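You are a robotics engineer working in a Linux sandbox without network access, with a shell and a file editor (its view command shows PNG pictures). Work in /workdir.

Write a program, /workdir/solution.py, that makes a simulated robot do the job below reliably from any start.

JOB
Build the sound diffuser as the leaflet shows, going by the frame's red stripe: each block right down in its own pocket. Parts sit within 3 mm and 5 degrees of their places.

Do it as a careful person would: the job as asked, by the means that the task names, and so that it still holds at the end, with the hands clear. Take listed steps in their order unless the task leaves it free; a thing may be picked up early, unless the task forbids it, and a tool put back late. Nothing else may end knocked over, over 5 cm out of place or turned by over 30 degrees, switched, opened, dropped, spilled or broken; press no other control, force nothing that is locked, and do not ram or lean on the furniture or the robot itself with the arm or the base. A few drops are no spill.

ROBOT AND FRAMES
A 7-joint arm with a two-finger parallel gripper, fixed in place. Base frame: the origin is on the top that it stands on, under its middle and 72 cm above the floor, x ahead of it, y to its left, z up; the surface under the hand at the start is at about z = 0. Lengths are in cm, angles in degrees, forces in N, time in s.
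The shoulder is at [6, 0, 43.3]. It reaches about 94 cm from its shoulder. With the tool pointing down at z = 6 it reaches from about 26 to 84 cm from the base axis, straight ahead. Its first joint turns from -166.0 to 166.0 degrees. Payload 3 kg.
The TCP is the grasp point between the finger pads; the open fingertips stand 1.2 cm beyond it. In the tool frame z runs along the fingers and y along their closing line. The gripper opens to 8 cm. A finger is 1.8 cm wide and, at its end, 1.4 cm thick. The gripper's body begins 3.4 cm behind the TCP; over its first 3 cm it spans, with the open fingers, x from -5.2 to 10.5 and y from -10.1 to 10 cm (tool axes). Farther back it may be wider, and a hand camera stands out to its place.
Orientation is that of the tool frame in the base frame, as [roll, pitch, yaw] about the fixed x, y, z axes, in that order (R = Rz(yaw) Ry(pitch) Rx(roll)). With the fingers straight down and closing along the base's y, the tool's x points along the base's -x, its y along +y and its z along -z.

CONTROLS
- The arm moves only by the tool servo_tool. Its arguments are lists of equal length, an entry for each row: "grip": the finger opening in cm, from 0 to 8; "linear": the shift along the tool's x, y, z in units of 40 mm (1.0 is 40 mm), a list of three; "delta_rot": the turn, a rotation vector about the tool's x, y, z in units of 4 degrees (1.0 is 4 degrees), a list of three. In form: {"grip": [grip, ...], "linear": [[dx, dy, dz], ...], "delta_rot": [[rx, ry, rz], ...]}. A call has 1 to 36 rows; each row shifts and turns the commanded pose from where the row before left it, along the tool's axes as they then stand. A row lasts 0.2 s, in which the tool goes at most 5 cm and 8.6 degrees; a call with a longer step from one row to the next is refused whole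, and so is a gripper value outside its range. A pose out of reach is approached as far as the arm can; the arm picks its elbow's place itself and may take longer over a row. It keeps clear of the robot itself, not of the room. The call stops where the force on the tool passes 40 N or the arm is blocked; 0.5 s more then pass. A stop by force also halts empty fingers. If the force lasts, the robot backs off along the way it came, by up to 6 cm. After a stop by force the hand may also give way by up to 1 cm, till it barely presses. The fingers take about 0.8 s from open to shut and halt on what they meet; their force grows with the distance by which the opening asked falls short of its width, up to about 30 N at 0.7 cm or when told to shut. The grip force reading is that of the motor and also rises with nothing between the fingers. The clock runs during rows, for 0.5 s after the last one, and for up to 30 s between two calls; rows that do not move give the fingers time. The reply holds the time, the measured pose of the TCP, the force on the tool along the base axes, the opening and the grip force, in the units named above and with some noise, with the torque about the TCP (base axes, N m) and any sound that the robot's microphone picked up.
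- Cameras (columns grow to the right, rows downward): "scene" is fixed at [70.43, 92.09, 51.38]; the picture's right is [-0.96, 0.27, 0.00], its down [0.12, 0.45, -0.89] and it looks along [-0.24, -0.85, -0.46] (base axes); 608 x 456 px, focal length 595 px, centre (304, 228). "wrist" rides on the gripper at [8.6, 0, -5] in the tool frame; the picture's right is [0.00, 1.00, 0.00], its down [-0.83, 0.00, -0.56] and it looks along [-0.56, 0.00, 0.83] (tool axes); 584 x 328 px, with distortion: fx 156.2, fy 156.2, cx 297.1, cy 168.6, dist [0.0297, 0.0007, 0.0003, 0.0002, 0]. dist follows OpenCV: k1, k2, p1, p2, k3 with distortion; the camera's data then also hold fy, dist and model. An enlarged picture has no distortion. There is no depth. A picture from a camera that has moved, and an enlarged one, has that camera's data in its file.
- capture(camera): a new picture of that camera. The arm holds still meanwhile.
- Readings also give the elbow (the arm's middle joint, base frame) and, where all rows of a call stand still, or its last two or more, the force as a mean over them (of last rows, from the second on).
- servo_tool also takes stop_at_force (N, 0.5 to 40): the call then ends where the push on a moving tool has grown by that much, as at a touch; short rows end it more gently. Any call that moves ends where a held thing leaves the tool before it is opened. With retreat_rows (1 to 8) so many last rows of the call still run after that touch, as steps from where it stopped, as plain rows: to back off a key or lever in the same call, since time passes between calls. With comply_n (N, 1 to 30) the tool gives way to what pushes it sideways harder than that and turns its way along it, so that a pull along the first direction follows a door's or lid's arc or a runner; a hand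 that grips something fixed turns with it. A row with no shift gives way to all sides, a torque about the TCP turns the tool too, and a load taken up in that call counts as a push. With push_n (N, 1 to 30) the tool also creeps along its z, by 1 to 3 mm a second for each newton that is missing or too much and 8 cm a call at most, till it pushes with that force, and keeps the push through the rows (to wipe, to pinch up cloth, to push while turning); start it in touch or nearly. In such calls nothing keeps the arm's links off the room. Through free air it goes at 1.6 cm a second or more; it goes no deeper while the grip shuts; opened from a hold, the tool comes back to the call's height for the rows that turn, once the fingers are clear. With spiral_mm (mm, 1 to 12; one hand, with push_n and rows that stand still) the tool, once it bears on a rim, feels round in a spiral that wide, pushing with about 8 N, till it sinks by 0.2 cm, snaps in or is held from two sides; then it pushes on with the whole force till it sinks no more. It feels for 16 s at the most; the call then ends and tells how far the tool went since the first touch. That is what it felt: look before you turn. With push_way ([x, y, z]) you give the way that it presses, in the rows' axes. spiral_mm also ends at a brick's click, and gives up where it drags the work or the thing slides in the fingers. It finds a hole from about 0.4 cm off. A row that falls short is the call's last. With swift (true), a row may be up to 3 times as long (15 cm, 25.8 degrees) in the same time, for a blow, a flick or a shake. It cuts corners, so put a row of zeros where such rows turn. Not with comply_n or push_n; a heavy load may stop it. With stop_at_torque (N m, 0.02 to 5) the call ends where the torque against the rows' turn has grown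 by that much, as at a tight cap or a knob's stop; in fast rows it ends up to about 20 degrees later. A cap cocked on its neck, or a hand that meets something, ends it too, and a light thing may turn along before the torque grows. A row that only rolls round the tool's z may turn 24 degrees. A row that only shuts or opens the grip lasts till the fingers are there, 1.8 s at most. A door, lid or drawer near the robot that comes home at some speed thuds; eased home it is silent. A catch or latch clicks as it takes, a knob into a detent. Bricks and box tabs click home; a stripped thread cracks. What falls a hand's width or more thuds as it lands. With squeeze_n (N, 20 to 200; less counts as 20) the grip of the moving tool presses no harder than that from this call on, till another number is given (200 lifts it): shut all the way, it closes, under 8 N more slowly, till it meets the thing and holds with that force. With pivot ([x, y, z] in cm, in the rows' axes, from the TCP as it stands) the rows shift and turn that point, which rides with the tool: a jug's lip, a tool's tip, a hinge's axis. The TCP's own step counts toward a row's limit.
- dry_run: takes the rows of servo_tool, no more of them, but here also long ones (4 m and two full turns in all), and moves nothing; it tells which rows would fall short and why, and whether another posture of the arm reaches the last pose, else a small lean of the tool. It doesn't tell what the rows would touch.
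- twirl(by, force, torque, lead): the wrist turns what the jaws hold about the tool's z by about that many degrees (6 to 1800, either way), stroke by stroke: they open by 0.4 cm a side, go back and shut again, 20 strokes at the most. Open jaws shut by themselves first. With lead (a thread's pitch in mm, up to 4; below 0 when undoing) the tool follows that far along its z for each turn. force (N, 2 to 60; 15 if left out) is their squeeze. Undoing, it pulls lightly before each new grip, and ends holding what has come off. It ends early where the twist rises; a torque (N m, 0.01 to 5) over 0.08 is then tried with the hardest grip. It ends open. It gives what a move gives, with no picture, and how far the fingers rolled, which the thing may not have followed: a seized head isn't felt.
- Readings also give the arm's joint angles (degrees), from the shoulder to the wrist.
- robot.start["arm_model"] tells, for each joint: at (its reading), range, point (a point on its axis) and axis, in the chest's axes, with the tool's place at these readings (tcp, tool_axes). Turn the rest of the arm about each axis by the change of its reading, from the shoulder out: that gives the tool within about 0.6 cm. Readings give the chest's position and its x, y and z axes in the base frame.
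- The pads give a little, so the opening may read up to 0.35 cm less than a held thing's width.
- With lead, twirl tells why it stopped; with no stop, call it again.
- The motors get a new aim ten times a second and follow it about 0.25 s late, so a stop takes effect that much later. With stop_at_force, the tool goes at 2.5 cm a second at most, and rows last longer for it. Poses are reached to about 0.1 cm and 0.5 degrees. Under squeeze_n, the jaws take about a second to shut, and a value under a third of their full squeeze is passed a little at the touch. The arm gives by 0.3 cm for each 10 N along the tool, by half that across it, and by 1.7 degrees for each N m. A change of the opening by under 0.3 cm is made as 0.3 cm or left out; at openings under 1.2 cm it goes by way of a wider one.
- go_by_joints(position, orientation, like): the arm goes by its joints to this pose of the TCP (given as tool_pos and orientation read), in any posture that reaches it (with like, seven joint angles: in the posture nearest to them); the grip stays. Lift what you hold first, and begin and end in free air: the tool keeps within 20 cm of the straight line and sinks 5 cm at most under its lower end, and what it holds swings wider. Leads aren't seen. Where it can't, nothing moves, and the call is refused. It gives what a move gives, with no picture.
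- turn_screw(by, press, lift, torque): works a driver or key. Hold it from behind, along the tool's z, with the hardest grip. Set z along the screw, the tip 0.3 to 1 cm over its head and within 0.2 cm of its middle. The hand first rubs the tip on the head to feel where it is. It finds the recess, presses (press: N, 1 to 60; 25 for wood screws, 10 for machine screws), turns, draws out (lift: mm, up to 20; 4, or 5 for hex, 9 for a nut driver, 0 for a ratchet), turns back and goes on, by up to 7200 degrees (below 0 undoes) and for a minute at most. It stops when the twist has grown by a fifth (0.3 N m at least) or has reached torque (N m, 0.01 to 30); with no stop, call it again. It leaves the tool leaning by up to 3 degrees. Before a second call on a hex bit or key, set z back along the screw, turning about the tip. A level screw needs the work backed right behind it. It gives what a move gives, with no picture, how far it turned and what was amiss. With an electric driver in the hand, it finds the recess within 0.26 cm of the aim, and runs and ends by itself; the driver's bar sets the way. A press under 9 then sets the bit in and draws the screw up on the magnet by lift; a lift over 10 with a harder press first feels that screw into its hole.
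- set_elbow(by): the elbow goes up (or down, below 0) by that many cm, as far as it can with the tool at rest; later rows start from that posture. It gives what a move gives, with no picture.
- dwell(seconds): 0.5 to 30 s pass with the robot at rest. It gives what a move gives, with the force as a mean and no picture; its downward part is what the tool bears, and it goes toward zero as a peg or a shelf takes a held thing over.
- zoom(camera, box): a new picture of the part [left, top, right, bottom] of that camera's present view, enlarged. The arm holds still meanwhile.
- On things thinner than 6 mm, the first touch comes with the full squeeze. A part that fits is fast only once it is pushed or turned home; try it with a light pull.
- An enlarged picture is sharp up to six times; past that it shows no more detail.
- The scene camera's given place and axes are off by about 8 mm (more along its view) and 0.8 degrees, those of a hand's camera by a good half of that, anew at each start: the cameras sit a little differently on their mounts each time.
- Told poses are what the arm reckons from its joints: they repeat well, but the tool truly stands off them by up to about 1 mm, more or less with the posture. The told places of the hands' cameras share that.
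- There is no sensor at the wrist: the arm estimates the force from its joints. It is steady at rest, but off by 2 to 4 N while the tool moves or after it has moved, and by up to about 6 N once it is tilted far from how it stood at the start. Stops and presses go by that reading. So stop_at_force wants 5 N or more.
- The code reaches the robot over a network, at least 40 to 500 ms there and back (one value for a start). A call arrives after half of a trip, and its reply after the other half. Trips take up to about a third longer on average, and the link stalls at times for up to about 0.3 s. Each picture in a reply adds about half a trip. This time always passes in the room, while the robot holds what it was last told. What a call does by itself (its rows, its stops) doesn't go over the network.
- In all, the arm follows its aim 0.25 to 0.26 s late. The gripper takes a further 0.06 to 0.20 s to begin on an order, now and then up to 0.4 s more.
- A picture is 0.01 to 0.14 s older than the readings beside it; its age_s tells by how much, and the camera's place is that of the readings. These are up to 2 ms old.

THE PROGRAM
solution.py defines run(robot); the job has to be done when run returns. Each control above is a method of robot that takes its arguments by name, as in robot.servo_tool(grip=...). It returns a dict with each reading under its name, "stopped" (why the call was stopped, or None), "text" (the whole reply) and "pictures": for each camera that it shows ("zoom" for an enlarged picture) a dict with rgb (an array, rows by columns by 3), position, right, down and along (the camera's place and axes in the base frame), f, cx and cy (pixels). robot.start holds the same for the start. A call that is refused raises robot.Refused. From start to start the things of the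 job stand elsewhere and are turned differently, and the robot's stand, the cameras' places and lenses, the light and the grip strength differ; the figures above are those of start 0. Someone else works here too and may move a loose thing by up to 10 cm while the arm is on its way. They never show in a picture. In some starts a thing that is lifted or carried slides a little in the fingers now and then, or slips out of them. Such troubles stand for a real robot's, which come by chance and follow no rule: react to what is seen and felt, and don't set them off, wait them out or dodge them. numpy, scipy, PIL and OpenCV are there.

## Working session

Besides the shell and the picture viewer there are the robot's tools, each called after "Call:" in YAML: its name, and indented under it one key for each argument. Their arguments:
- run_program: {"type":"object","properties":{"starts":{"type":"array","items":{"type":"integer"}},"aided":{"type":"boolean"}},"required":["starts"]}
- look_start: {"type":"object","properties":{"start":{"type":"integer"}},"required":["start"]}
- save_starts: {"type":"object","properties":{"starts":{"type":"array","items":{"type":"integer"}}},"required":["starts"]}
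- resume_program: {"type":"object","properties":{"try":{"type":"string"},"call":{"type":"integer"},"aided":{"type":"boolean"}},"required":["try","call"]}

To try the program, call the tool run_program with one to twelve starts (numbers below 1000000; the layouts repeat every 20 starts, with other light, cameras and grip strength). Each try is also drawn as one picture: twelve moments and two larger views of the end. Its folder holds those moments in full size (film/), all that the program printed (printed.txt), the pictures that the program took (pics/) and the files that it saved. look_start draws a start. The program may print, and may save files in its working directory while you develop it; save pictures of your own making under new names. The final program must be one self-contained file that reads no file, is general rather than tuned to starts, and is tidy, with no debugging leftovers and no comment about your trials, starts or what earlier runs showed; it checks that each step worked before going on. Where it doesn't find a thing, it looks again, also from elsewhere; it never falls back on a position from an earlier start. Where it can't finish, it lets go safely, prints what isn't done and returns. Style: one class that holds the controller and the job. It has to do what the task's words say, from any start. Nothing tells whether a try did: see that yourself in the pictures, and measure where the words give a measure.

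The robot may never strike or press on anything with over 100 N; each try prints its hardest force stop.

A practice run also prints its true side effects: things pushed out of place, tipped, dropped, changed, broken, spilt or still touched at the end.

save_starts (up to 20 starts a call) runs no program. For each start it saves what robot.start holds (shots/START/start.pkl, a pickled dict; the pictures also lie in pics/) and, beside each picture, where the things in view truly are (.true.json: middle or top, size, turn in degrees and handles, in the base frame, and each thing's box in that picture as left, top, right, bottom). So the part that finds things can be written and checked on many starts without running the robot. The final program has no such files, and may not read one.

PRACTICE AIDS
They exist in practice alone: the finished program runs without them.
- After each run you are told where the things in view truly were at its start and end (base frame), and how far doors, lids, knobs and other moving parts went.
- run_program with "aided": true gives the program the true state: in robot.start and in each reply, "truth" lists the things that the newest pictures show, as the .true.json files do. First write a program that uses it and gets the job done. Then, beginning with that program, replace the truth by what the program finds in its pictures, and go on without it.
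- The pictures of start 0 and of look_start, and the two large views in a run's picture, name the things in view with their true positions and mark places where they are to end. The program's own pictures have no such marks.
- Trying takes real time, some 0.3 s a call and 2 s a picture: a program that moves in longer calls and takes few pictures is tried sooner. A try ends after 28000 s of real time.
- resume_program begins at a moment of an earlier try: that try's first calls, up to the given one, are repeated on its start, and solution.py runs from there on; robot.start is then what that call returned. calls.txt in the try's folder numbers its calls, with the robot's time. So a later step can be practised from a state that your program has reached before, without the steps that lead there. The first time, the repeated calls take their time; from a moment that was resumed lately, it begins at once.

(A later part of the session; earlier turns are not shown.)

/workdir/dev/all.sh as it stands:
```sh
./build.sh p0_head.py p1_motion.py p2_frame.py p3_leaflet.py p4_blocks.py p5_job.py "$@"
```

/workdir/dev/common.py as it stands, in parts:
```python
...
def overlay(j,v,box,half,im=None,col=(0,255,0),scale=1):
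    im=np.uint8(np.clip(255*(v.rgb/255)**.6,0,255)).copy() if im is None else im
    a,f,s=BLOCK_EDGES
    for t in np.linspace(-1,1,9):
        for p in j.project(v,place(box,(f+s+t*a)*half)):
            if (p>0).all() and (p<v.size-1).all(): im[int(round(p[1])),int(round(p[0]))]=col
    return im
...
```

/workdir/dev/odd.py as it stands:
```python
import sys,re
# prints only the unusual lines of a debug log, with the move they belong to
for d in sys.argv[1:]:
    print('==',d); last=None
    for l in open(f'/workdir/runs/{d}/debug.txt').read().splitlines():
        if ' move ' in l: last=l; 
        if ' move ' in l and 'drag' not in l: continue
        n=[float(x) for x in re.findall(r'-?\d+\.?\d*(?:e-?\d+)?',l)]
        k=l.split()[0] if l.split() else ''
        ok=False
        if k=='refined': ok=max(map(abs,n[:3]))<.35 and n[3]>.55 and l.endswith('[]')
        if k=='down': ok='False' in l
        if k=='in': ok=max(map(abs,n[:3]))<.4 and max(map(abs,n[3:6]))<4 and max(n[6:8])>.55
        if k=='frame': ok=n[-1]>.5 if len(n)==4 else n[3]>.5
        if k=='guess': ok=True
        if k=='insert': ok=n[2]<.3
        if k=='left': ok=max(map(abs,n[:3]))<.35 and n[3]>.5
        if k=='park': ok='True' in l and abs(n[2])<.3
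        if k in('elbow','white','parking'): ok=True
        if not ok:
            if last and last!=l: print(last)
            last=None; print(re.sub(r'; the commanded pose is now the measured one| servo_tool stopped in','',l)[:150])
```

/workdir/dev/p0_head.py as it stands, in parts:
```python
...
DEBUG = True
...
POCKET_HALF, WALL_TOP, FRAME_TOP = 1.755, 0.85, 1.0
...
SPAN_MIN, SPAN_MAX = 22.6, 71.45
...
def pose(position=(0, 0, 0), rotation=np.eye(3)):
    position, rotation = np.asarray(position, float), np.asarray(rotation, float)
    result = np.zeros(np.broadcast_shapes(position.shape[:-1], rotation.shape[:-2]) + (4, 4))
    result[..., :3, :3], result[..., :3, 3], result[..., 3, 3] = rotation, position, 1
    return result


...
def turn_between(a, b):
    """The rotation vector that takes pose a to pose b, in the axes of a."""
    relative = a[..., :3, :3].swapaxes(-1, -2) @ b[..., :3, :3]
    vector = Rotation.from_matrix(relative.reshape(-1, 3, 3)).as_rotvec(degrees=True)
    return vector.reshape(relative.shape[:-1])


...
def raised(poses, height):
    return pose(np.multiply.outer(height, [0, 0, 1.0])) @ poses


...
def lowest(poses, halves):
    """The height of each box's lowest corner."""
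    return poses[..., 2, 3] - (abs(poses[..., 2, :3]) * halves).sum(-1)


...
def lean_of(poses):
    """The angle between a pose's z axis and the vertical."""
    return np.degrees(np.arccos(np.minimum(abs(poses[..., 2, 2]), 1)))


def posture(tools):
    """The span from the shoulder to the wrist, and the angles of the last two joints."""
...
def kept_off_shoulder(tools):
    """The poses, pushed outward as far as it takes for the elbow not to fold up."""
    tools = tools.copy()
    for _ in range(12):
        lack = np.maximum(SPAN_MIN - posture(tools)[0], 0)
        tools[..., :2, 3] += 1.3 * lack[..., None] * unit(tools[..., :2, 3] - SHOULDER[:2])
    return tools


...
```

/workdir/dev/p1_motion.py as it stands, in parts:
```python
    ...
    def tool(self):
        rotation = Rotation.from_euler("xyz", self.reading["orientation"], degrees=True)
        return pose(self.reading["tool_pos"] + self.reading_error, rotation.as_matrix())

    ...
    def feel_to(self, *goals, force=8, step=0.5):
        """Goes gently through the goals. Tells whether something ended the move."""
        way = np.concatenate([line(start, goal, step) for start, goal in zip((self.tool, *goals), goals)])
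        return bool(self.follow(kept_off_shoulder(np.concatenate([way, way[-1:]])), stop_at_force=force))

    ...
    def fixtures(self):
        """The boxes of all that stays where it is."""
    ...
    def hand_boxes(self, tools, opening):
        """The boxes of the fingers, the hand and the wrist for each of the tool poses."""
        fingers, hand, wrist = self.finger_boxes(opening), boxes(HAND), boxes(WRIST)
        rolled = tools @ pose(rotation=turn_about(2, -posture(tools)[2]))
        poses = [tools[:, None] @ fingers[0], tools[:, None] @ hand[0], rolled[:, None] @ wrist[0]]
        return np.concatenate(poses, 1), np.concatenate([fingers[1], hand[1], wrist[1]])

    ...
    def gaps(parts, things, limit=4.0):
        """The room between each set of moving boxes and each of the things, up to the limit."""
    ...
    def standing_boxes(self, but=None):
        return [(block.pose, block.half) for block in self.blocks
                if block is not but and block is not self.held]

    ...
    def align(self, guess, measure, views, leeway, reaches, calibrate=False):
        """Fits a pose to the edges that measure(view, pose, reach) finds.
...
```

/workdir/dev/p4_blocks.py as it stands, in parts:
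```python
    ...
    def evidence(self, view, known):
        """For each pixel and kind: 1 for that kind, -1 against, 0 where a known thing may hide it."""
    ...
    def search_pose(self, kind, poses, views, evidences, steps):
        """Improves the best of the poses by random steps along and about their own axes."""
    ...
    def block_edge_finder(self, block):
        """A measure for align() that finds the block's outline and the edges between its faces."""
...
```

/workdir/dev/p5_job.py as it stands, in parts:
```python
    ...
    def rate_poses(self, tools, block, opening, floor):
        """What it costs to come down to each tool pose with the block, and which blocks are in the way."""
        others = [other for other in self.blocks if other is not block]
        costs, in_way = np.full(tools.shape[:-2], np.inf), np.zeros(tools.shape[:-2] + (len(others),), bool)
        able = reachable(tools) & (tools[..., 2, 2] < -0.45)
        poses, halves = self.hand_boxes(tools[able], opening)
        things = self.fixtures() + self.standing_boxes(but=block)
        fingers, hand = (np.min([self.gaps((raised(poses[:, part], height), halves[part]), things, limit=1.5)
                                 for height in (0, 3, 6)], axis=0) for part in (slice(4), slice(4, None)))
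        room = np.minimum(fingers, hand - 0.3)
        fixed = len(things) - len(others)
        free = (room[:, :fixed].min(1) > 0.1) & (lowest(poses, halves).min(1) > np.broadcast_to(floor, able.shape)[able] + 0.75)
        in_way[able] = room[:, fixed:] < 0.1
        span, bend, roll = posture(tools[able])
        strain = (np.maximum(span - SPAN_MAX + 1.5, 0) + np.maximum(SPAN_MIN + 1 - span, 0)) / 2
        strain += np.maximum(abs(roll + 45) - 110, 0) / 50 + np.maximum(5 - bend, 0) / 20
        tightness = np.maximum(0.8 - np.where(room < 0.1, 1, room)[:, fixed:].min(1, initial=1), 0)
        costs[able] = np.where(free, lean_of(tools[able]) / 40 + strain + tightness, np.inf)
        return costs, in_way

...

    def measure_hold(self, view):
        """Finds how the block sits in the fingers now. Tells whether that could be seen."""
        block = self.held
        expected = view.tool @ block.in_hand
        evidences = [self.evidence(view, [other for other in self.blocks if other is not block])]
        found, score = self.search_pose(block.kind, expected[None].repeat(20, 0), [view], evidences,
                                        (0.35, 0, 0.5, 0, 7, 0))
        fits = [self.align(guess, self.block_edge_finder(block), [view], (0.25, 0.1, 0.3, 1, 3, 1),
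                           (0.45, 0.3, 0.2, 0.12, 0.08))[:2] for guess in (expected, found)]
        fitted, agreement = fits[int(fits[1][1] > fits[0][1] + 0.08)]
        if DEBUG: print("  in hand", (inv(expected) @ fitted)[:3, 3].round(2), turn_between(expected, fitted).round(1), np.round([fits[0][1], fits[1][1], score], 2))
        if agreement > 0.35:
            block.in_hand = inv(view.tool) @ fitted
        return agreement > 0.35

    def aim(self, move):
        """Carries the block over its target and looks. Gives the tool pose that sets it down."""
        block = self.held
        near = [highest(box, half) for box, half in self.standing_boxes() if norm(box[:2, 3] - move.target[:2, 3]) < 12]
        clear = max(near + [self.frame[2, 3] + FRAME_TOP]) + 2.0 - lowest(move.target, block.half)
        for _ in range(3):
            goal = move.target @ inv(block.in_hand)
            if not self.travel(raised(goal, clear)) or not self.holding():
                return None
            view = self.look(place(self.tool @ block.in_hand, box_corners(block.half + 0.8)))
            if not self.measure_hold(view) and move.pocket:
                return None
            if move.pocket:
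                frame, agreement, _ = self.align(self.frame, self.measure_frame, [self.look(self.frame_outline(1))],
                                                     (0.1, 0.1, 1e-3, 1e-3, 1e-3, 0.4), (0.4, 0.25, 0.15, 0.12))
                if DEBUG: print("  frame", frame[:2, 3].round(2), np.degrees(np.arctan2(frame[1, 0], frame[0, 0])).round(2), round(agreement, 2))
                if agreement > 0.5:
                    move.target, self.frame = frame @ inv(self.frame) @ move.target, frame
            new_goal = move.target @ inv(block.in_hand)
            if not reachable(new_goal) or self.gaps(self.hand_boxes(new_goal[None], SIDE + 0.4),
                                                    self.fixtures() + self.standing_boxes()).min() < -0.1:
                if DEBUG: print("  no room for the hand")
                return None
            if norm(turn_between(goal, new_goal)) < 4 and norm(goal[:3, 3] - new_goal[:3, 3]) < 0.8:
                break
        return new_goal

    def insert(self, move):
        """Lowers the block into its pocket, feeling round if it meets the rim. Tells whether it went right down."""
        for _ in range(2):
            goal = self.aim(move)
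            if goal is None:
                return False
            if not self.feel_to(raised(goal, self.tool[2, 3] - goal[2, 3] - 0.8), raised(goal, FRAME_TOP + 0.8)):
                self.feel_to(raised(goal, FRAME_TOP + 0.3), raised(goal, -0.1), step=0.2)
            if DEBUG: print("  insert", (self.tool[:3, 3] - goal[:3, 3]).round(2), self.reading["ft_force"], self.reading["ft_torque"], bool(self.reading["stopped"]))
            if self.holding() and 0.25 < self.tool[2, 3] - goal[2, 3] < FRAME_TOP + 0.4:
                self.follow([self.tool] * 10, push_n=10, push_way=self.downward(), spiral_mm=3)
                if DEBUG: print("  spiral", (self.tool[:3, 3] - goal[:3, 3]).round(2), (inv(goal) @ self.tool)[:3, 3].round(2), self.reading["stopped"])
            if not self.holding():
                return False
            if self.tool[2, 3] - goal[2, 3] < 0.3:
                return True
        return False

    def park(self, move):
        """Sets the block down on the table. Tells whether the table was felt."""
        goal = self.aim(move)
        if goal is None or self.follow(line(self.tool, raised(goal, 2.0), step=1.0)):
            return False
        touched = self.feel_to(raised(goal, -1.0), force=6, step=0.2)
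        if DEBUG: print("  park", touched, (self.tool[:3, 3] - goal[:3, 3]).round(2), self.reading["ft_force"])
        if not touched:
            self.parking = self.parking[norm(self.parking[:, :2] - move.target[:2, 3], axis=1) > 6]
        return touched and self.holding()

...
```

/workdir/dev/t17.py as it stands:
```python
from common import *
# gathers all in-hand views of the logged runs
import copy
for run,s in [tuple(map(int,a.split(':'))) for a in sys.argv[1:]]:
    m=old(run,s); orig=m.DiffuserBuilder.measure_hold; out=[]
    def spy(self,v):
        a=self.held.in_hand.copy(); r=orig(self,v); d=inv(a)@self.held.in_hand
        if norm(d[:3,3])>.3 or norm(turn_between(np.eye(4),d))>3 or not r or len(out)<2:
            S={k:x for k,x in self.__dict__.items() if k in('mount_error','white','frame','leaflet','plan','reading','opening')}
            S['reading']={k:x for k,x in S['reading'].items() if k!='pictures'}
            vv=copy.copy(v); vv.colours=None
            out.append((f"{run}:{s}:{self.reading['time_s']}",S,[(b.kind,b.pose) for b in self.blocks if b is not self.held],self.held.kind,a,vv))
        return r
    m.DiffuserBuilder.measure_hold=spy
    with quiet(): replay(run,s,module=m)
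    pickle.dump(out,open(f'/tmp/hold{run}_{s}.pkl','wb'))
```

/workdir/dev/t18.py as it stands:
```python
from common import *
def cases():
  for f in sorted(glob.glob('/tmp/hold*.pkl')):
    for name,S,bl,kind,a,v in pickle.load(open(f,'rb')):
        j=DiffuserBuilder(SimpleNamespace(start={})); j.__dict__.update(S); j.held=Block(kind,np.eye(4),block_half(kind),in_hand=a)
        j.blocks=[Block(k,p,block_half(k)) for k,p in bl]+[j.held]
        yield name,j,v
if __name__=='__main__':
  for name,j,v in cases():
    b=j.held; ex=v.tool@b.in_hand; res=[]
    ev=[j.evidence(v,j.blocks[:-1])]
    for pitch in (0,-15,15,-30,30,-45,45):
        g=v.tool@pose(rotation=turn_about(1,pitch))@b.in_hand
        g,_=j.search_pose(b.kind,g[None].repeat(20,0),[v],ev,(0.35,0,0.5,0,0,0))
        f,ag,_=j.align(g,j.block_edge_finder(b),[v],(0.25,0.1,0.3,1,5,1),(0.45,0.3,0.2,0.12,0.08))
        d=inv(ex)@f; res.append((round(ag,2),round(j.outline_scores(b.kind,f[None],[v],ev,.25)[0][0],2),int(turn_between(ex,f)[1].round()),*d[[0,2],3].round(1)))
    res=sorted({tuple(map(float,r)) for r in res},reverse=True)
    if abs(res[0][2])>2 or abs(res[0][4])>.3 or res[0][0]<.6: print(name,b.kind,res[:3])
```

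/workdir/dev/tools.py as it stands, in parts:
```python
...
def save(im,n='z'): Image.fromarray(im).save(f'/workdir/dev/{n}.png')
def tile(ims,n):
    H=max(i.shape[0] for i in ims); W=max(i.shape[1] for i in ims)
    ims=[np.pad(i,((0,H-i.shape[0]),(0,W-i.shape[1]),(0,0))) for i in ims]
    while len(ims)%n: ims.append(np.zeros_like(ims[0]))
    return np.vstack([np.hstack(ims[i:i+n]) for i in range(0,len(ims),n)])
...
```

```bash
cd /workdir/dev; sed -i "s/        if k=='guess': ok=True/        if k in('guess','calibrated','FORCED','there?') or 'sank and bears' in l and k=='!!' or 'left the tool' in l: ok=True\n        if k=='found': ok=n[-1]<3\n        if k=='insert': ok=True\n        if k=='spiral': ok=n[2]<.2/; s/        if k=='insert': ok=n\[2\]<.3//" odd.py; python odd.py 015_start21 015_start22 015_start29 | cut -c1-125
```

```text
== 015_start21
161.4 move orange [36.  -1.7  3.5] to [38.6 25.1  2.3] lean [10. 10.] cost 6.0
  refit cream [30.6  3.4  2.5] [-0.59  0.23 -0.04]
  found orange [36.7   7.16  2.94] 90.0
256.5 move cream [40.7 -6.5  2.5] to (2, 1) lean [-10. -10.] cost 3.0
  refined [-0.02 -0.03 -0.01] 0.46 []
315.1 move teal [75.7 18.9  4.5] to [42.9 40.6  3.3] lean [-0. -0.] cost 5.1
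  gone cream [71.  23.7  2.5]
  found teal [67.6  23.1   2.91] 90.0
376.6 move brown [75.9 38.1  5.5] to [54.2 49.1  4.3] lean [10. 10.] cost 6.7
  found brown [82.93 40.86  2.85] 77.0
460.4 move orange [75.8 28.5  3.6] to (1, 0) lean [-0. -0.] cost 0.1
  found orange [78.22 24.69  2.9 ] 90.0
540.6 move orange [61.4 33.4  3.5] to (3, 1) lean [-0. -0.] cost 1.5
  in hand [-0.06 -0.01  0.04] [ 0.  -0.  -0.1] [0.55 0.4  0.45]
573.6 move orange [26.3 -1.7  3.5] to (3, 3) lean [20. 20.] cost 1.8
  down True [ 1.21 -0.12  2.63] [-0.1 -0.   0.1]
604.4 move orange [26.4 -1.7  3.5] to (1, 0) lean [20. 20.] cost 1.8
  down True [ 1.4  -0.11  2.67] [-0.1 -0.2 -0.2]
636.5 move orange [26.3 -1.7  3.4] to (1, 0) lean [-10. -10.] cost 2.5
  down True [ 2.74 -0.22  3.17] [-0.1 -0.1 -0.1]
676.9 move orange [26.1 -1.7  3.5] to (3, 3) lean [20. 20.] cost 4.8
  down True [ 1.42 -0.12  2.7 ] [ 0.2 -0.1  0.2]
708.0 move orange [26.1 -1.7  3.5] to (1, 0) lean [20. 20.] cost 4.8
  down True [ 1.59 -0.    2.6 ] [-0.2 -0.2  0.4]
741.5 move orange [26.  -1.7  3.4] to (1, 0) lean [-10. -10.] cost 5.6
  down True [ 2.98 -0.22  3.19] [-0.1 -0.1  0. ]
904.1 move orange [78.2 24.7  2.9] to [54.2 49.1  2.3] lean [-30.  60.] cost 8.4
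  found orange [78.88 22.96  2.95] 90.0
938.7 move orange [78.9 23.   3. ] to [54.2 49.1  2.6] lean [-15.  62.] cost 10.8
  found orange [80.3  20.69  2.92] 90.0
978.8 move orange [80.3 20.7  2.9] to [54.2 49.1  2.3] lean [-30.  60.] cost 9.2
  found orange [79.3  25.65  2.91] 90.0
1029.2 move orange [36.7  7.1  2.9] to [54.2 49.1  2.6] lean [-15.  62.] cost 12.3
    reposture [18.3, -27.3, 0.8, 147.9, 0.6, 59.4, -1.3] 1099.5
1179.2 move orange [79.3 25.6  2.9] to [42.9 40.6  2.3] lean [-30.  60.] cost 8.1
  found orange [74.82 25.7   2.92] 90.0
1215.8 move orange [74.8 25.7  2.9] to [42.9 40.6  2.3] lean [-30.  60.] cost 8.6
  found orange [63.43 27.37  2.88] 90.0
1334.0 move orange [63.4 27.4  2.9] to [35.8 33.6  2.3] lean [-30.  60.] cost 8.4
  found orange [63.63 26.92  3.19] 90.0
1371.3 move orange [63.6 26.9  3.2] to [35.8 33.6  2.3] lean [-30.  60.] cost 9.3
  left [-0.02 -0.02  0.01] 0.25
1519.1 move teal [42.9 40.7  3.3] to (0, 0) lean [0. 0.] cost 0.1
  found teal [38.49 36.22  1.67] 90.0
1621.7 move teal [38.5 36.2  1.7] to [54.2 49.1  3.3] lean [-30.  60.] cost 8.7
  found teal [38.78 36.66  1.68] 90.0
1878.2 move brown [53.  39.2  4.3] to (1, 1) lean [-0. -0.] cost 0.1
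The diffuser is built.
== 015_start22
229.6 move brown [ 40.6 -12.5   5.5] to [39.1 25.9  4.3] lean [ 0. -0.] cost 5.5
  in hand [-0.09  0.02 -1.67] [-0.1 13.   0. ] [0.64 0.74 0.82]
  park False [-0.    0.   -0.94] [1.4, -2.2, 0.6]
  park False [ 0.05 -0.   -0.85] [2.3, -1.5, 1.7]
  park False [-0.03 -0.08 -1.05] [0.8, -0.6, -0.4]
  park False [-0.05  0.   -0.99] [0.8, -1.9, 1.9]
316.0 move cream [44.1 -2.9  2.5] to (0, 1) lean [-10. -10.] cost 2.8
  refined [-0.01  0.07 -0.  ] 0.41 [('cream', array([44.1, -2.8,  2.5]))]
338.4 move cream [44.1 -2.9  2.5] to (0, 1) lean [-10. -10.] cost 2.8
  refined [ 0.02  0.01 -0.  ] 0.36 []
396.4 move teal [79.3 22.5  4.4] to [53.2 48.5  3.3] lean [-0. -0.] cost 5.1
  found teal [78.18 16.99  2.8 ] 90.0
465.0 move teal [69.5 41.8  4.5] to [53.2 48.5  3.3] lean [-0. -0.] cost 5.3
  refit brown [79.7 42.   5.5] [ 0.57  0.17 -0.09]
  found teal [73.87 41.26  2.85] 90.0
498.2 move brown [79.7 42.   5.5] to [53.2 48.5  4.3] lean [-30. -30.] cost 8.3
  gone orange [79.3 32.2  3.4]
  found brown [79.4  36.41  5.17] 50.0
633.9 move orange [79.  30.8  3.5] to (1, 0) lean [-10. -10.] cost 1.0
  found orange [74.9  32.88  2.93] 90.0
860.4 move orange [34.9 32.9  2.3] to (3, 1) lean [-0. -0.] cost 1.2
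  found orange [55.82 42.74  1.67] 90.0
895.7 move brown [46.4 41.7  4.3] to [34.9 32.9  4.3] lean [-0. -0.] cost 5.0
  in hand [-0.15  0.   -1.69] [-0.1 12.7  0.1] [0.71 0.8  0.84]
  park False [ 0.08 -0.03 -0.95] [-0.7, -0.2, -0.8]
  park False [-0.14  0.   -0.94] [2.1, -1.4, 0.6]
  park False [-0.09 -0.   -0.91] [2.2, -1.2, 2.4]
  park False [ 0.01 -0.01 -0.97] [0.2, -1.1, 1.1]
1108.8 move teal [48.9  2.   4.5] to (1, 3) lean [-0.  0.] cost 0.1
  found teal [46.35  2.81  2.86] 90.0
1637.3 move brown [74.5 46.7  5.5] to [50.4 45.7  4.3] lean [-20. -20.] cost 6.5
  in hand [ 0.06 -0.   -0.47] [-0.2  8.7  0.1] [0.73 0.89 0.82]
  left [ 0.18 -0.51 -0.04] 1.0
1667.2 move brown [50.6 45.2  4.3] to (1, 1) lean [-0. -0.] cost 0.1
The diffuser is built.
== 015_start29
134.5 move cream [35.9  7.9  2.5] to (0, 1) lean [ 0. -0.] cost 1.9
  in hand [-0.06 -0.02 -0.  ] [-0.   0.  -0.1] [0.5  0.39 0.23]
222.0 move teal [45.5 -1.8  4.5] to [52.7 39.2  3.3] lean [0. 0.] cost 5.4
  refined [ 0.02 -0.03  0.01] 0.91 [('cream', array([40.7, -6.6,  2.5]))]
242.5 move teal [45.6 -1.8  4.4] to [52.7 39.2  3.3] lean [0. 0.] cost 5.4
  found teal [45.35 25.84  2.42] 90.0
279.0 move cream [40.7 -6.6  2.4] to (1, 4) lean [20. 20.] cost 2.7
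  in hand [-1.11  0.    0.1 ] [  0.  -42.4   0. ] [0.65 0.92 0.74]
  no room for the hand
329.9 move teal [45.7 32.1  3.2] to [28.6 26.5  3.3] lean [10. 10.] cost 205.6
  refined [-0.09  0.23  0.  ] 0.17 [('teal', array([45.6, 32.4,  3.2]))]
459.4 move teal [75.7 18.9  4.5] to [35.7 33.6  3.3] lean [-0. -0.] cost 5.4
  found teal [52.33 18.19  5.89] 61.0
679.7 move orange [26.3 -1.7  3.5] to (0, 3) lean [20. 20.] cost 1.8
  refined [-0.05 -0.06 -0.  ] 0.54 []
  down True [ 1.28 -0.15  2.69] [0.3 0.2 0.2]
743.1 move orange [26.3 -1.7  3.5] to (3, 3) lean [20. 20.] cost 2.1
  refined [-0.14 -0.01 -0.  ] 0.52 []
  down True [ 1.36 -0.15  2.65] [-0.4  0.1 -0.1]
770.0 move orange [26.2 -1.8  3.4] to (3, 3) lean [-10. -10.] cost 3.7
  down True [ 2.93 -0.24  3.28] [-0.2 -0.1  0.2]
809.1 move orange [26.1 -1.8  3.5] to (3, 3) lean [20. 20.] cost 4.8
  refined [-0.07 -0.01 -0.  ] 0.5 []
  down True [ 1.48 -0.16  2.71] [ 0.   0.1 -0. ]
836.7 move orange [26.2 -1.8  3.5] to (3, 3) lean [20. 20.] cost 5.1
  refined [-0.11  0.05 -0.  ] 0.52 []
  down True [1.37 0.01 2.61] [-0.4  0.4 -0.1]
864.7 move brown [35.8 33.6  4.2] to [58.4 44.8  4.3] lean [-0. -0.] cost 205.0
  found brown [57.04 47.4   1.71] 90.0
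941.3 move orange [26.1 -1.8  3.4] to [35.9  7.9  3.5] lean [45. 45.] cost 7.9
  refined [-0.03  0.01 -0.  ] 0.48 []
1181.6 move by drag teal [45.3 25.8  2.3] [42.5 23.   2.3] 124.6
  found teal [42.64 23.99  2.22] 90.0
1266.0 move teal [44.3 33.5  3.3] to (3, 4) lean [-0. -0.] cost 1.2
  found teal [52.41 33.96  2.68] 90.0
1301.8 move teal [52.4 34.   2.7] to [42.8 29.3  3.6] lean [-15.  56.] cost 12.5
  found teal [36.48 39.87  1.66] 90.0
1414.8 move brown [52.8 39.3  4.3] to (3, 2) lean [-0. -0.] cost 0.0
  found brown [46.47 32.72  1.72] 90.0
1523.2 move brown [46.5 32.7  1.7] to [52.7 39.2  4.3] lean [ 53. -37.] cost 8.0
  refined [-0.04 -0.15 -0.  ] 0.5 []
  found brown [43.94 32.48  1.71] 90.0
1672.9 move brown [45.7 32.2  4.2] to (1, 1) lean [-0. -0.] cost 0.1
The diffuser is built.
```

```bash
cd /workdir/runs; sed -n '/^904.1/,/^1029/p;/^1179/,/^1400/p' 015_start21/debug.txt | grep -v "guess\|elbow\|found" | sed 's/; the commanded pose is now the measured one//; s/servo_tool stopped in//' | cut -c1-130 | head -36; sed -n '/^1150/,/^1266/p;/^1181/,/^1266/p' 015_start29/debug.txt | grep " move \|found\|FORCED\|!!" | cut -c1-130
```

```text
904.1 move orange [78.2 24.7  2.9] to [54.2 49.1  2.3] lean [-30.  60.] cost 8.4
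  refined [-0.06 -0.03 -0.02] 1.0 []
  down False [-0.04 -0.1  -0.01] [-0.1 -0.1  0.1]
  !! 368  row 5: the held thing left the tool [] [78.49, 23.56, 12.2] [-8.7, 74.7, 37.3, 58.2, -7.8, 58.6, -98.4]
938.7 move orange [78.9 23.   3. ] to [54.2 49.1  2.6] lean [-15.  62.] cost 10.8
  refined [-0.02 -0.   -0.02] 1.0 []
  down False [-0.03  0.01  0.04] [-0.2  0.2 -0. ]
  FORCED DROP at [79.3 21.9 17.4] orange
978.8 move orange [80.3 20.7  2.9] to [54.2 49.1  2.3] lean [-30.  60.] cost 9.2
  refined [ 0.   -0.04 -0.01] 1.0 []
  down False [0.01 0.02 0.03] [-0.  -0.5 -0.1]
  FORCED DROP at [78.5 23.2 17. ] orange
1029.2 move orange [36.7  7.1  2.9] to [54.2 49.1  2.6] lean [-15.  62.] cost 12.3
1179.2 move orange [79.3 25.6  2.9] to [42.9 40.6  2.3] lean [-30.  60.] cost 8.1
  refined [ 0.06 -0.06 -0.01] 1.0 []
  down False [-0.03 -0.09 -0.04] [-0.1 -0.2 -0.1]
  !! 467  row 6: the held thing left the tool [] [78.43, 26.27, 14.01] [56.5, 69.3, -43.7, 81.1, 26.9, 27.7, 48.5]
1215.8 move orange [74.8 25.7  2.9] to [42.9 40.6  2.3] lean [-30.  60.] cost 8.6
  refined [ 0.05 -0.03 -0.01] 1.0 []
  down False [-0.02 -0.02  0.05] [-0.3 -0.1  0.2]
  FORCED DROP at [59.9 33.  17.2] orange
1263.4 move teal [66.2 38.1  4.5] to [42.9 40.6  3.3] lean [-0. -0.] cost 5.1
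  refined [-0.02  0.02 -0.01] 1.0 []
  down False [-0.04  0.04 -0.05] [-0.1  0.1  0.2]
  in hand [-0.05 -0.    0.04] [0.1 0.1 0. ] [0.95 0.52 0.82]
  park True [0.03 0.19 0.03] [-0.2, 1.5, -0.5]
  left [-0.02  0.12 -0.05] 1.0
1300.1 move teal [67.7 22.9  2.9] to [28.7 26.5  3.3] lean [-30.  60.] cost 8.7
  refined [-0.06  0.04 -0.03] 1.0 []
  down False [-0.04 -0.01  0.04] [ 0.1  0.2 -0. ]
  in hand [-0.05 -0.   -0.04] [0.  0.  0.1] [0.9  0.78 0.8 ]
  park True [ 0.06  0.06 -0.07] [0.0, -0.1, 1.3]
  left [ 0.1   0.06 -0.04] 1.0
1334.0 move orange [63.4 27.4  2.9] to [35.8 33.6  2.3] lean [-30.  60.] cost 8.4
  refined [-0.04  0.04 -0.01] 0.91 []
  down False [-0.03  0.01  0.06] [ 0.  -0.   0.3]
1181.6 move by drag teal [45.3 25.8  2.3] [42.5 23.   2.3] 124.6
  found teal [42.64 23.99  2.22] 90.0
1224.1 move teal [42.6 24.   2.2] to [44.2 33.5  3.3] lean [-28.  60.] cost 9.0
1266.0 move teal [44.3 33.5  3.3] to (3, 4) lean [-0. -0.] cost 1.2
```

```bash
cd /workdir/dev; python - <<'E'
s=open('p5_job.py').read()
a=s.index("    def measure_hold("); b=s.index("    def aim(")
s=s[:a]+'''    def measure_hold(self, view):
        """Finds how the block sits in the fingers now, as it may have slid. Tells whether that could be seen."""
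        block = self.held
        expected = view.tool @ block.in_hand
        evidences = [self.evidence(view, [other for other in self.blocks if other is not block])]
        guesses = [*raised(expected, -np.array([0.0, 0.5, 1.0, 1.7])),
                   self.search_pose(block.kind, expected[None].repeat(20, 0), [view], evidences,
                                    (0.35, 0, 0.5, 0, 5, 0))[0]]
        best = 0.25
        for guess in guesses:
            fitted, agreement, _ = self.align(guess, self.block_edge_finder(block), [view],
                                              (0.25, 0.1, 0.3, 1, 3, 1), (0.45, 0.3, 0.2, 0.12, 0.08))
            merit = agreement - norm((fitted - expected)[:3, 3]) / 8 - norm(turn_between(expected, fitted)) / 80
            if merit > best + 0.08:
                best, block.in_hand = merit, inv(view.tool) @ fitted
        if DEBUG: print("  in hand", (inv(expected) @ view.tool @ block.in_hand)[:3, 3].round(2), turn_between(expected, view.tool @ block.in_hand).round(1), np.round([best, best], 2))
        return best > 0.25

'''+s[b:]
s=s.replace('''        poses, halves = self.hand_boxes(tools[able], opening)
        things = self.fixtures() + self.standing_boxes(but=block)
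        fingers, hand = (np.min([self.gaps((raised(poses[:, part], height), halves[part]), things, limit=1.5)
                                 for height in (0, 3, 6)], axis=0) for part in (slice(4), slice(4, None)))
        room = np.minimum(fingers, hand - 0.3)
        fixed = len(things) - len(others)
        free = (room[:, :fixed].min(1) > 0.1) & (lowest(poses, halves).min(1) > np.broadcast_to(floor, able.shape)[able] + 0.75)
        in_way[able] = room[:, fixed:] < 0.1
        span, bend, roll = posture(tools[able])
''','''        tools, floor = tools[able], np.broadcast_to(floor, able.shape)[able]
        poses, halves = self.hand_boxes(tools, opening)
        things = self.fixtures() + self.standing_boxes(but=block)
        lifts = [(kept_off_shoulder(raised(tools, height)) - tools)[:, :3, 3] for height in (0, 3.5, 6.5)]
        fingers, hand = (np.min([self.gaps((pose(lift[:, None]) @ poses[:, part], halves[part]), things, limit=1.5)
                                 for lift in lifts], axis=0) for part in (slice(4), slice(4, None)))
        room = np.minimum(fingers, hand - 0.3)
        fixed = len(things) - len(others)
        drift = abs((lifts[1] * tools[:, :3, 1])[:, :2].sum(1))
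        free = (room[:, :fixed].min(1) > 0.1) & (lowest(poses, halves).min(1) > floor + 0.75) & (drift < 0.35)
        in_way[able] = room[:, fixed:] < 0.1
        span, bend, roll = posture(tools)
''').replace("lean_of(tools[able]) / 40","lean_of(tools) / 40")
s=s.replace("self.feel_to(raised(goal, FRAME_TOP + 0.3), raised(goal, -0.1), step=0.2)","self.feel_to(raised(goal, FRAME_TOP + 0.3), raised(goal, -1.0), step=0.2)")
s=s.replace("touched = self.feel_to(raised(goal, -1.0), force=6, step=0.2)","touched = self.feel_to(raised(goal, -2.0), force=6, step=0.2)")
open('p5_job.py','w').write(s)
s=open('p0_head.py').read()
s=s.replace('''        lack = np.maximum(SPAN_MIN - posture(tools)[0], 0)
''','''        lack = np.maximum(SPAN_MIN - posture(tools)[0], 0)
        if not (lack > 0.01).any():
            break
''')
open('p0_head.py','w').write(s)
E
./all.sh rec.py
(python t17.py 15:20 15:21 15:35 > /tmp/a.txt 2>&1 & python t17.py 15:22 15:29 > /tmp/b.txt 2>&1; wait); cat /tmp/a.txt /tmp/b.txt
cat > t19.py <<'E'
from t18 import *
import time; out=[]
for name,j,v in cases():
    buf=io.StringIO(); a=j.held.in_hand; t=time.time()
    with contextlib.redirect_stdout(buf): r=j.measure_hold(v)
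    d=inv(a)@j.held.in_hand
    if not r or norm(d[:3,3])>.3 or norm(turn_between(np.eye(4),d))>3 or name in('14:13:471.3',): print(name,j.held.kind,r,buf.getvalue().strip()[8:],round(time.time()-t,1))
    if j.held.kind=='cream' and (name.startswith('15:29:3') or name=='14:13:471.3') or name.startswith('15:22') and len(out)<6 and 240<float(name[6:])<256:
        print('shown',name); im=overlay(j,v,v.tool@a,j.held.half); out.append(overlay(j,v,v.tool@j.held.in_hand,j.held.half,im,(255,0,0))[:,80:-80])
tools.save(tools.tile(out,3))
E
python t19.py
```

```text
12:10:167.9 cream False [-0.  0.  0.] [0. 0. 0.] [0.25 0.25] 0.2
12:5:969.8 teal False [-0.  0.  0.] [0. 0. 0.] [0.25 0.25] 0.2
12:5:972.2 teal True [ 1.64 -0.01 -1.45] [ 0.   7.9 -0. ] [0.35 0.35] 0.2
12:5:975.4 teal True [-0.3  -0.01  0.18] [ 0.  -5.1 -0. ] [0.89 0.89] 0.2
12:6:795.5 orange True [-0.06 -0.03 -2.03] [-0.3 -0.3 -0.1] [0.72 0.72] 0.2
12:6:798.5 orange True [ 0.05 -0.01  0.01] [-0.1 -3.1 -0. ] [0.8 0.8] 0.2
12:6:1244.2 brown True [-0.18  0.   -0.24] [-0.1  0.8  0. ] [0.92 0.92] 0.2
14:12:209.6 brown True [-0.06 -0.02 -1.93] [ 0.   0.1 -0.1] [0.73 0.73] 0.2
14:12:287.0 brown True [-0.05 -0.04 -1.86] [-0.2  0.1 -0.1] [0.69 0.69] 0.2
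14:12:789.7 brown True [-0.02 -0.   -1.77] [0.1 0.1 0. ] [0.78 0.78] 0.2
14:13:260.6 orange True [-0.05  0.02 -1.95] [-0.  -0.7  0.1] [0.75 0.75] 0.2
14:13:265.3 orange True [ 0.25 -0.   -0.02] [ 0.1 -3.7  0. ] [0.53 0.53] 0.2
14:13:471.3 cream False [-0. -0. -0.] [0. 0. 0.] [0.25 0.25] 0.2
shown 14:13:471.3
14:13:593.5 teal True [-0.01 -0.01 -1.94] [-0.3 -0.  -0. ] [0.71 0.71] 0.2
14:14:178.1 teal True [-0.1   0.03 -1.9 ] [ 0.2 -0.8  0. ] [0.73 0.73] 0.2
14:16:755.6 teal True [-0.35 -0.02 -0.79] [-0.2  0.5  0.4] [0.54 0.54] 0.2
14:16:944.5 brown True [-0.07 -0.04 -1.84] [-0.2 -0.8 -0. ] [0.76 0.76] 0.2
14:19:120.2 cream True [ 0.01 -0.   -0.49] [ 0.   1.9 -0. ] [0.91 0.91] 0.2
14:19:665.9 orange True [ 0.04  0.   -0.39] [0.  0.6 0. ] [0.68 0.68] 0.2
15:21:433.5 cream True [-0.02 -0.   -0.36] [ 0.1 -0.   0.1] [0.95 0.95] 0.2
shown 15:22:248.1
15:22:1653.9 brown True [-0.24 -0.02 -0.4 ] [-0.2  1.9  0. ] [0.83 0.83] 0.2
shown 15:29:300.7
```

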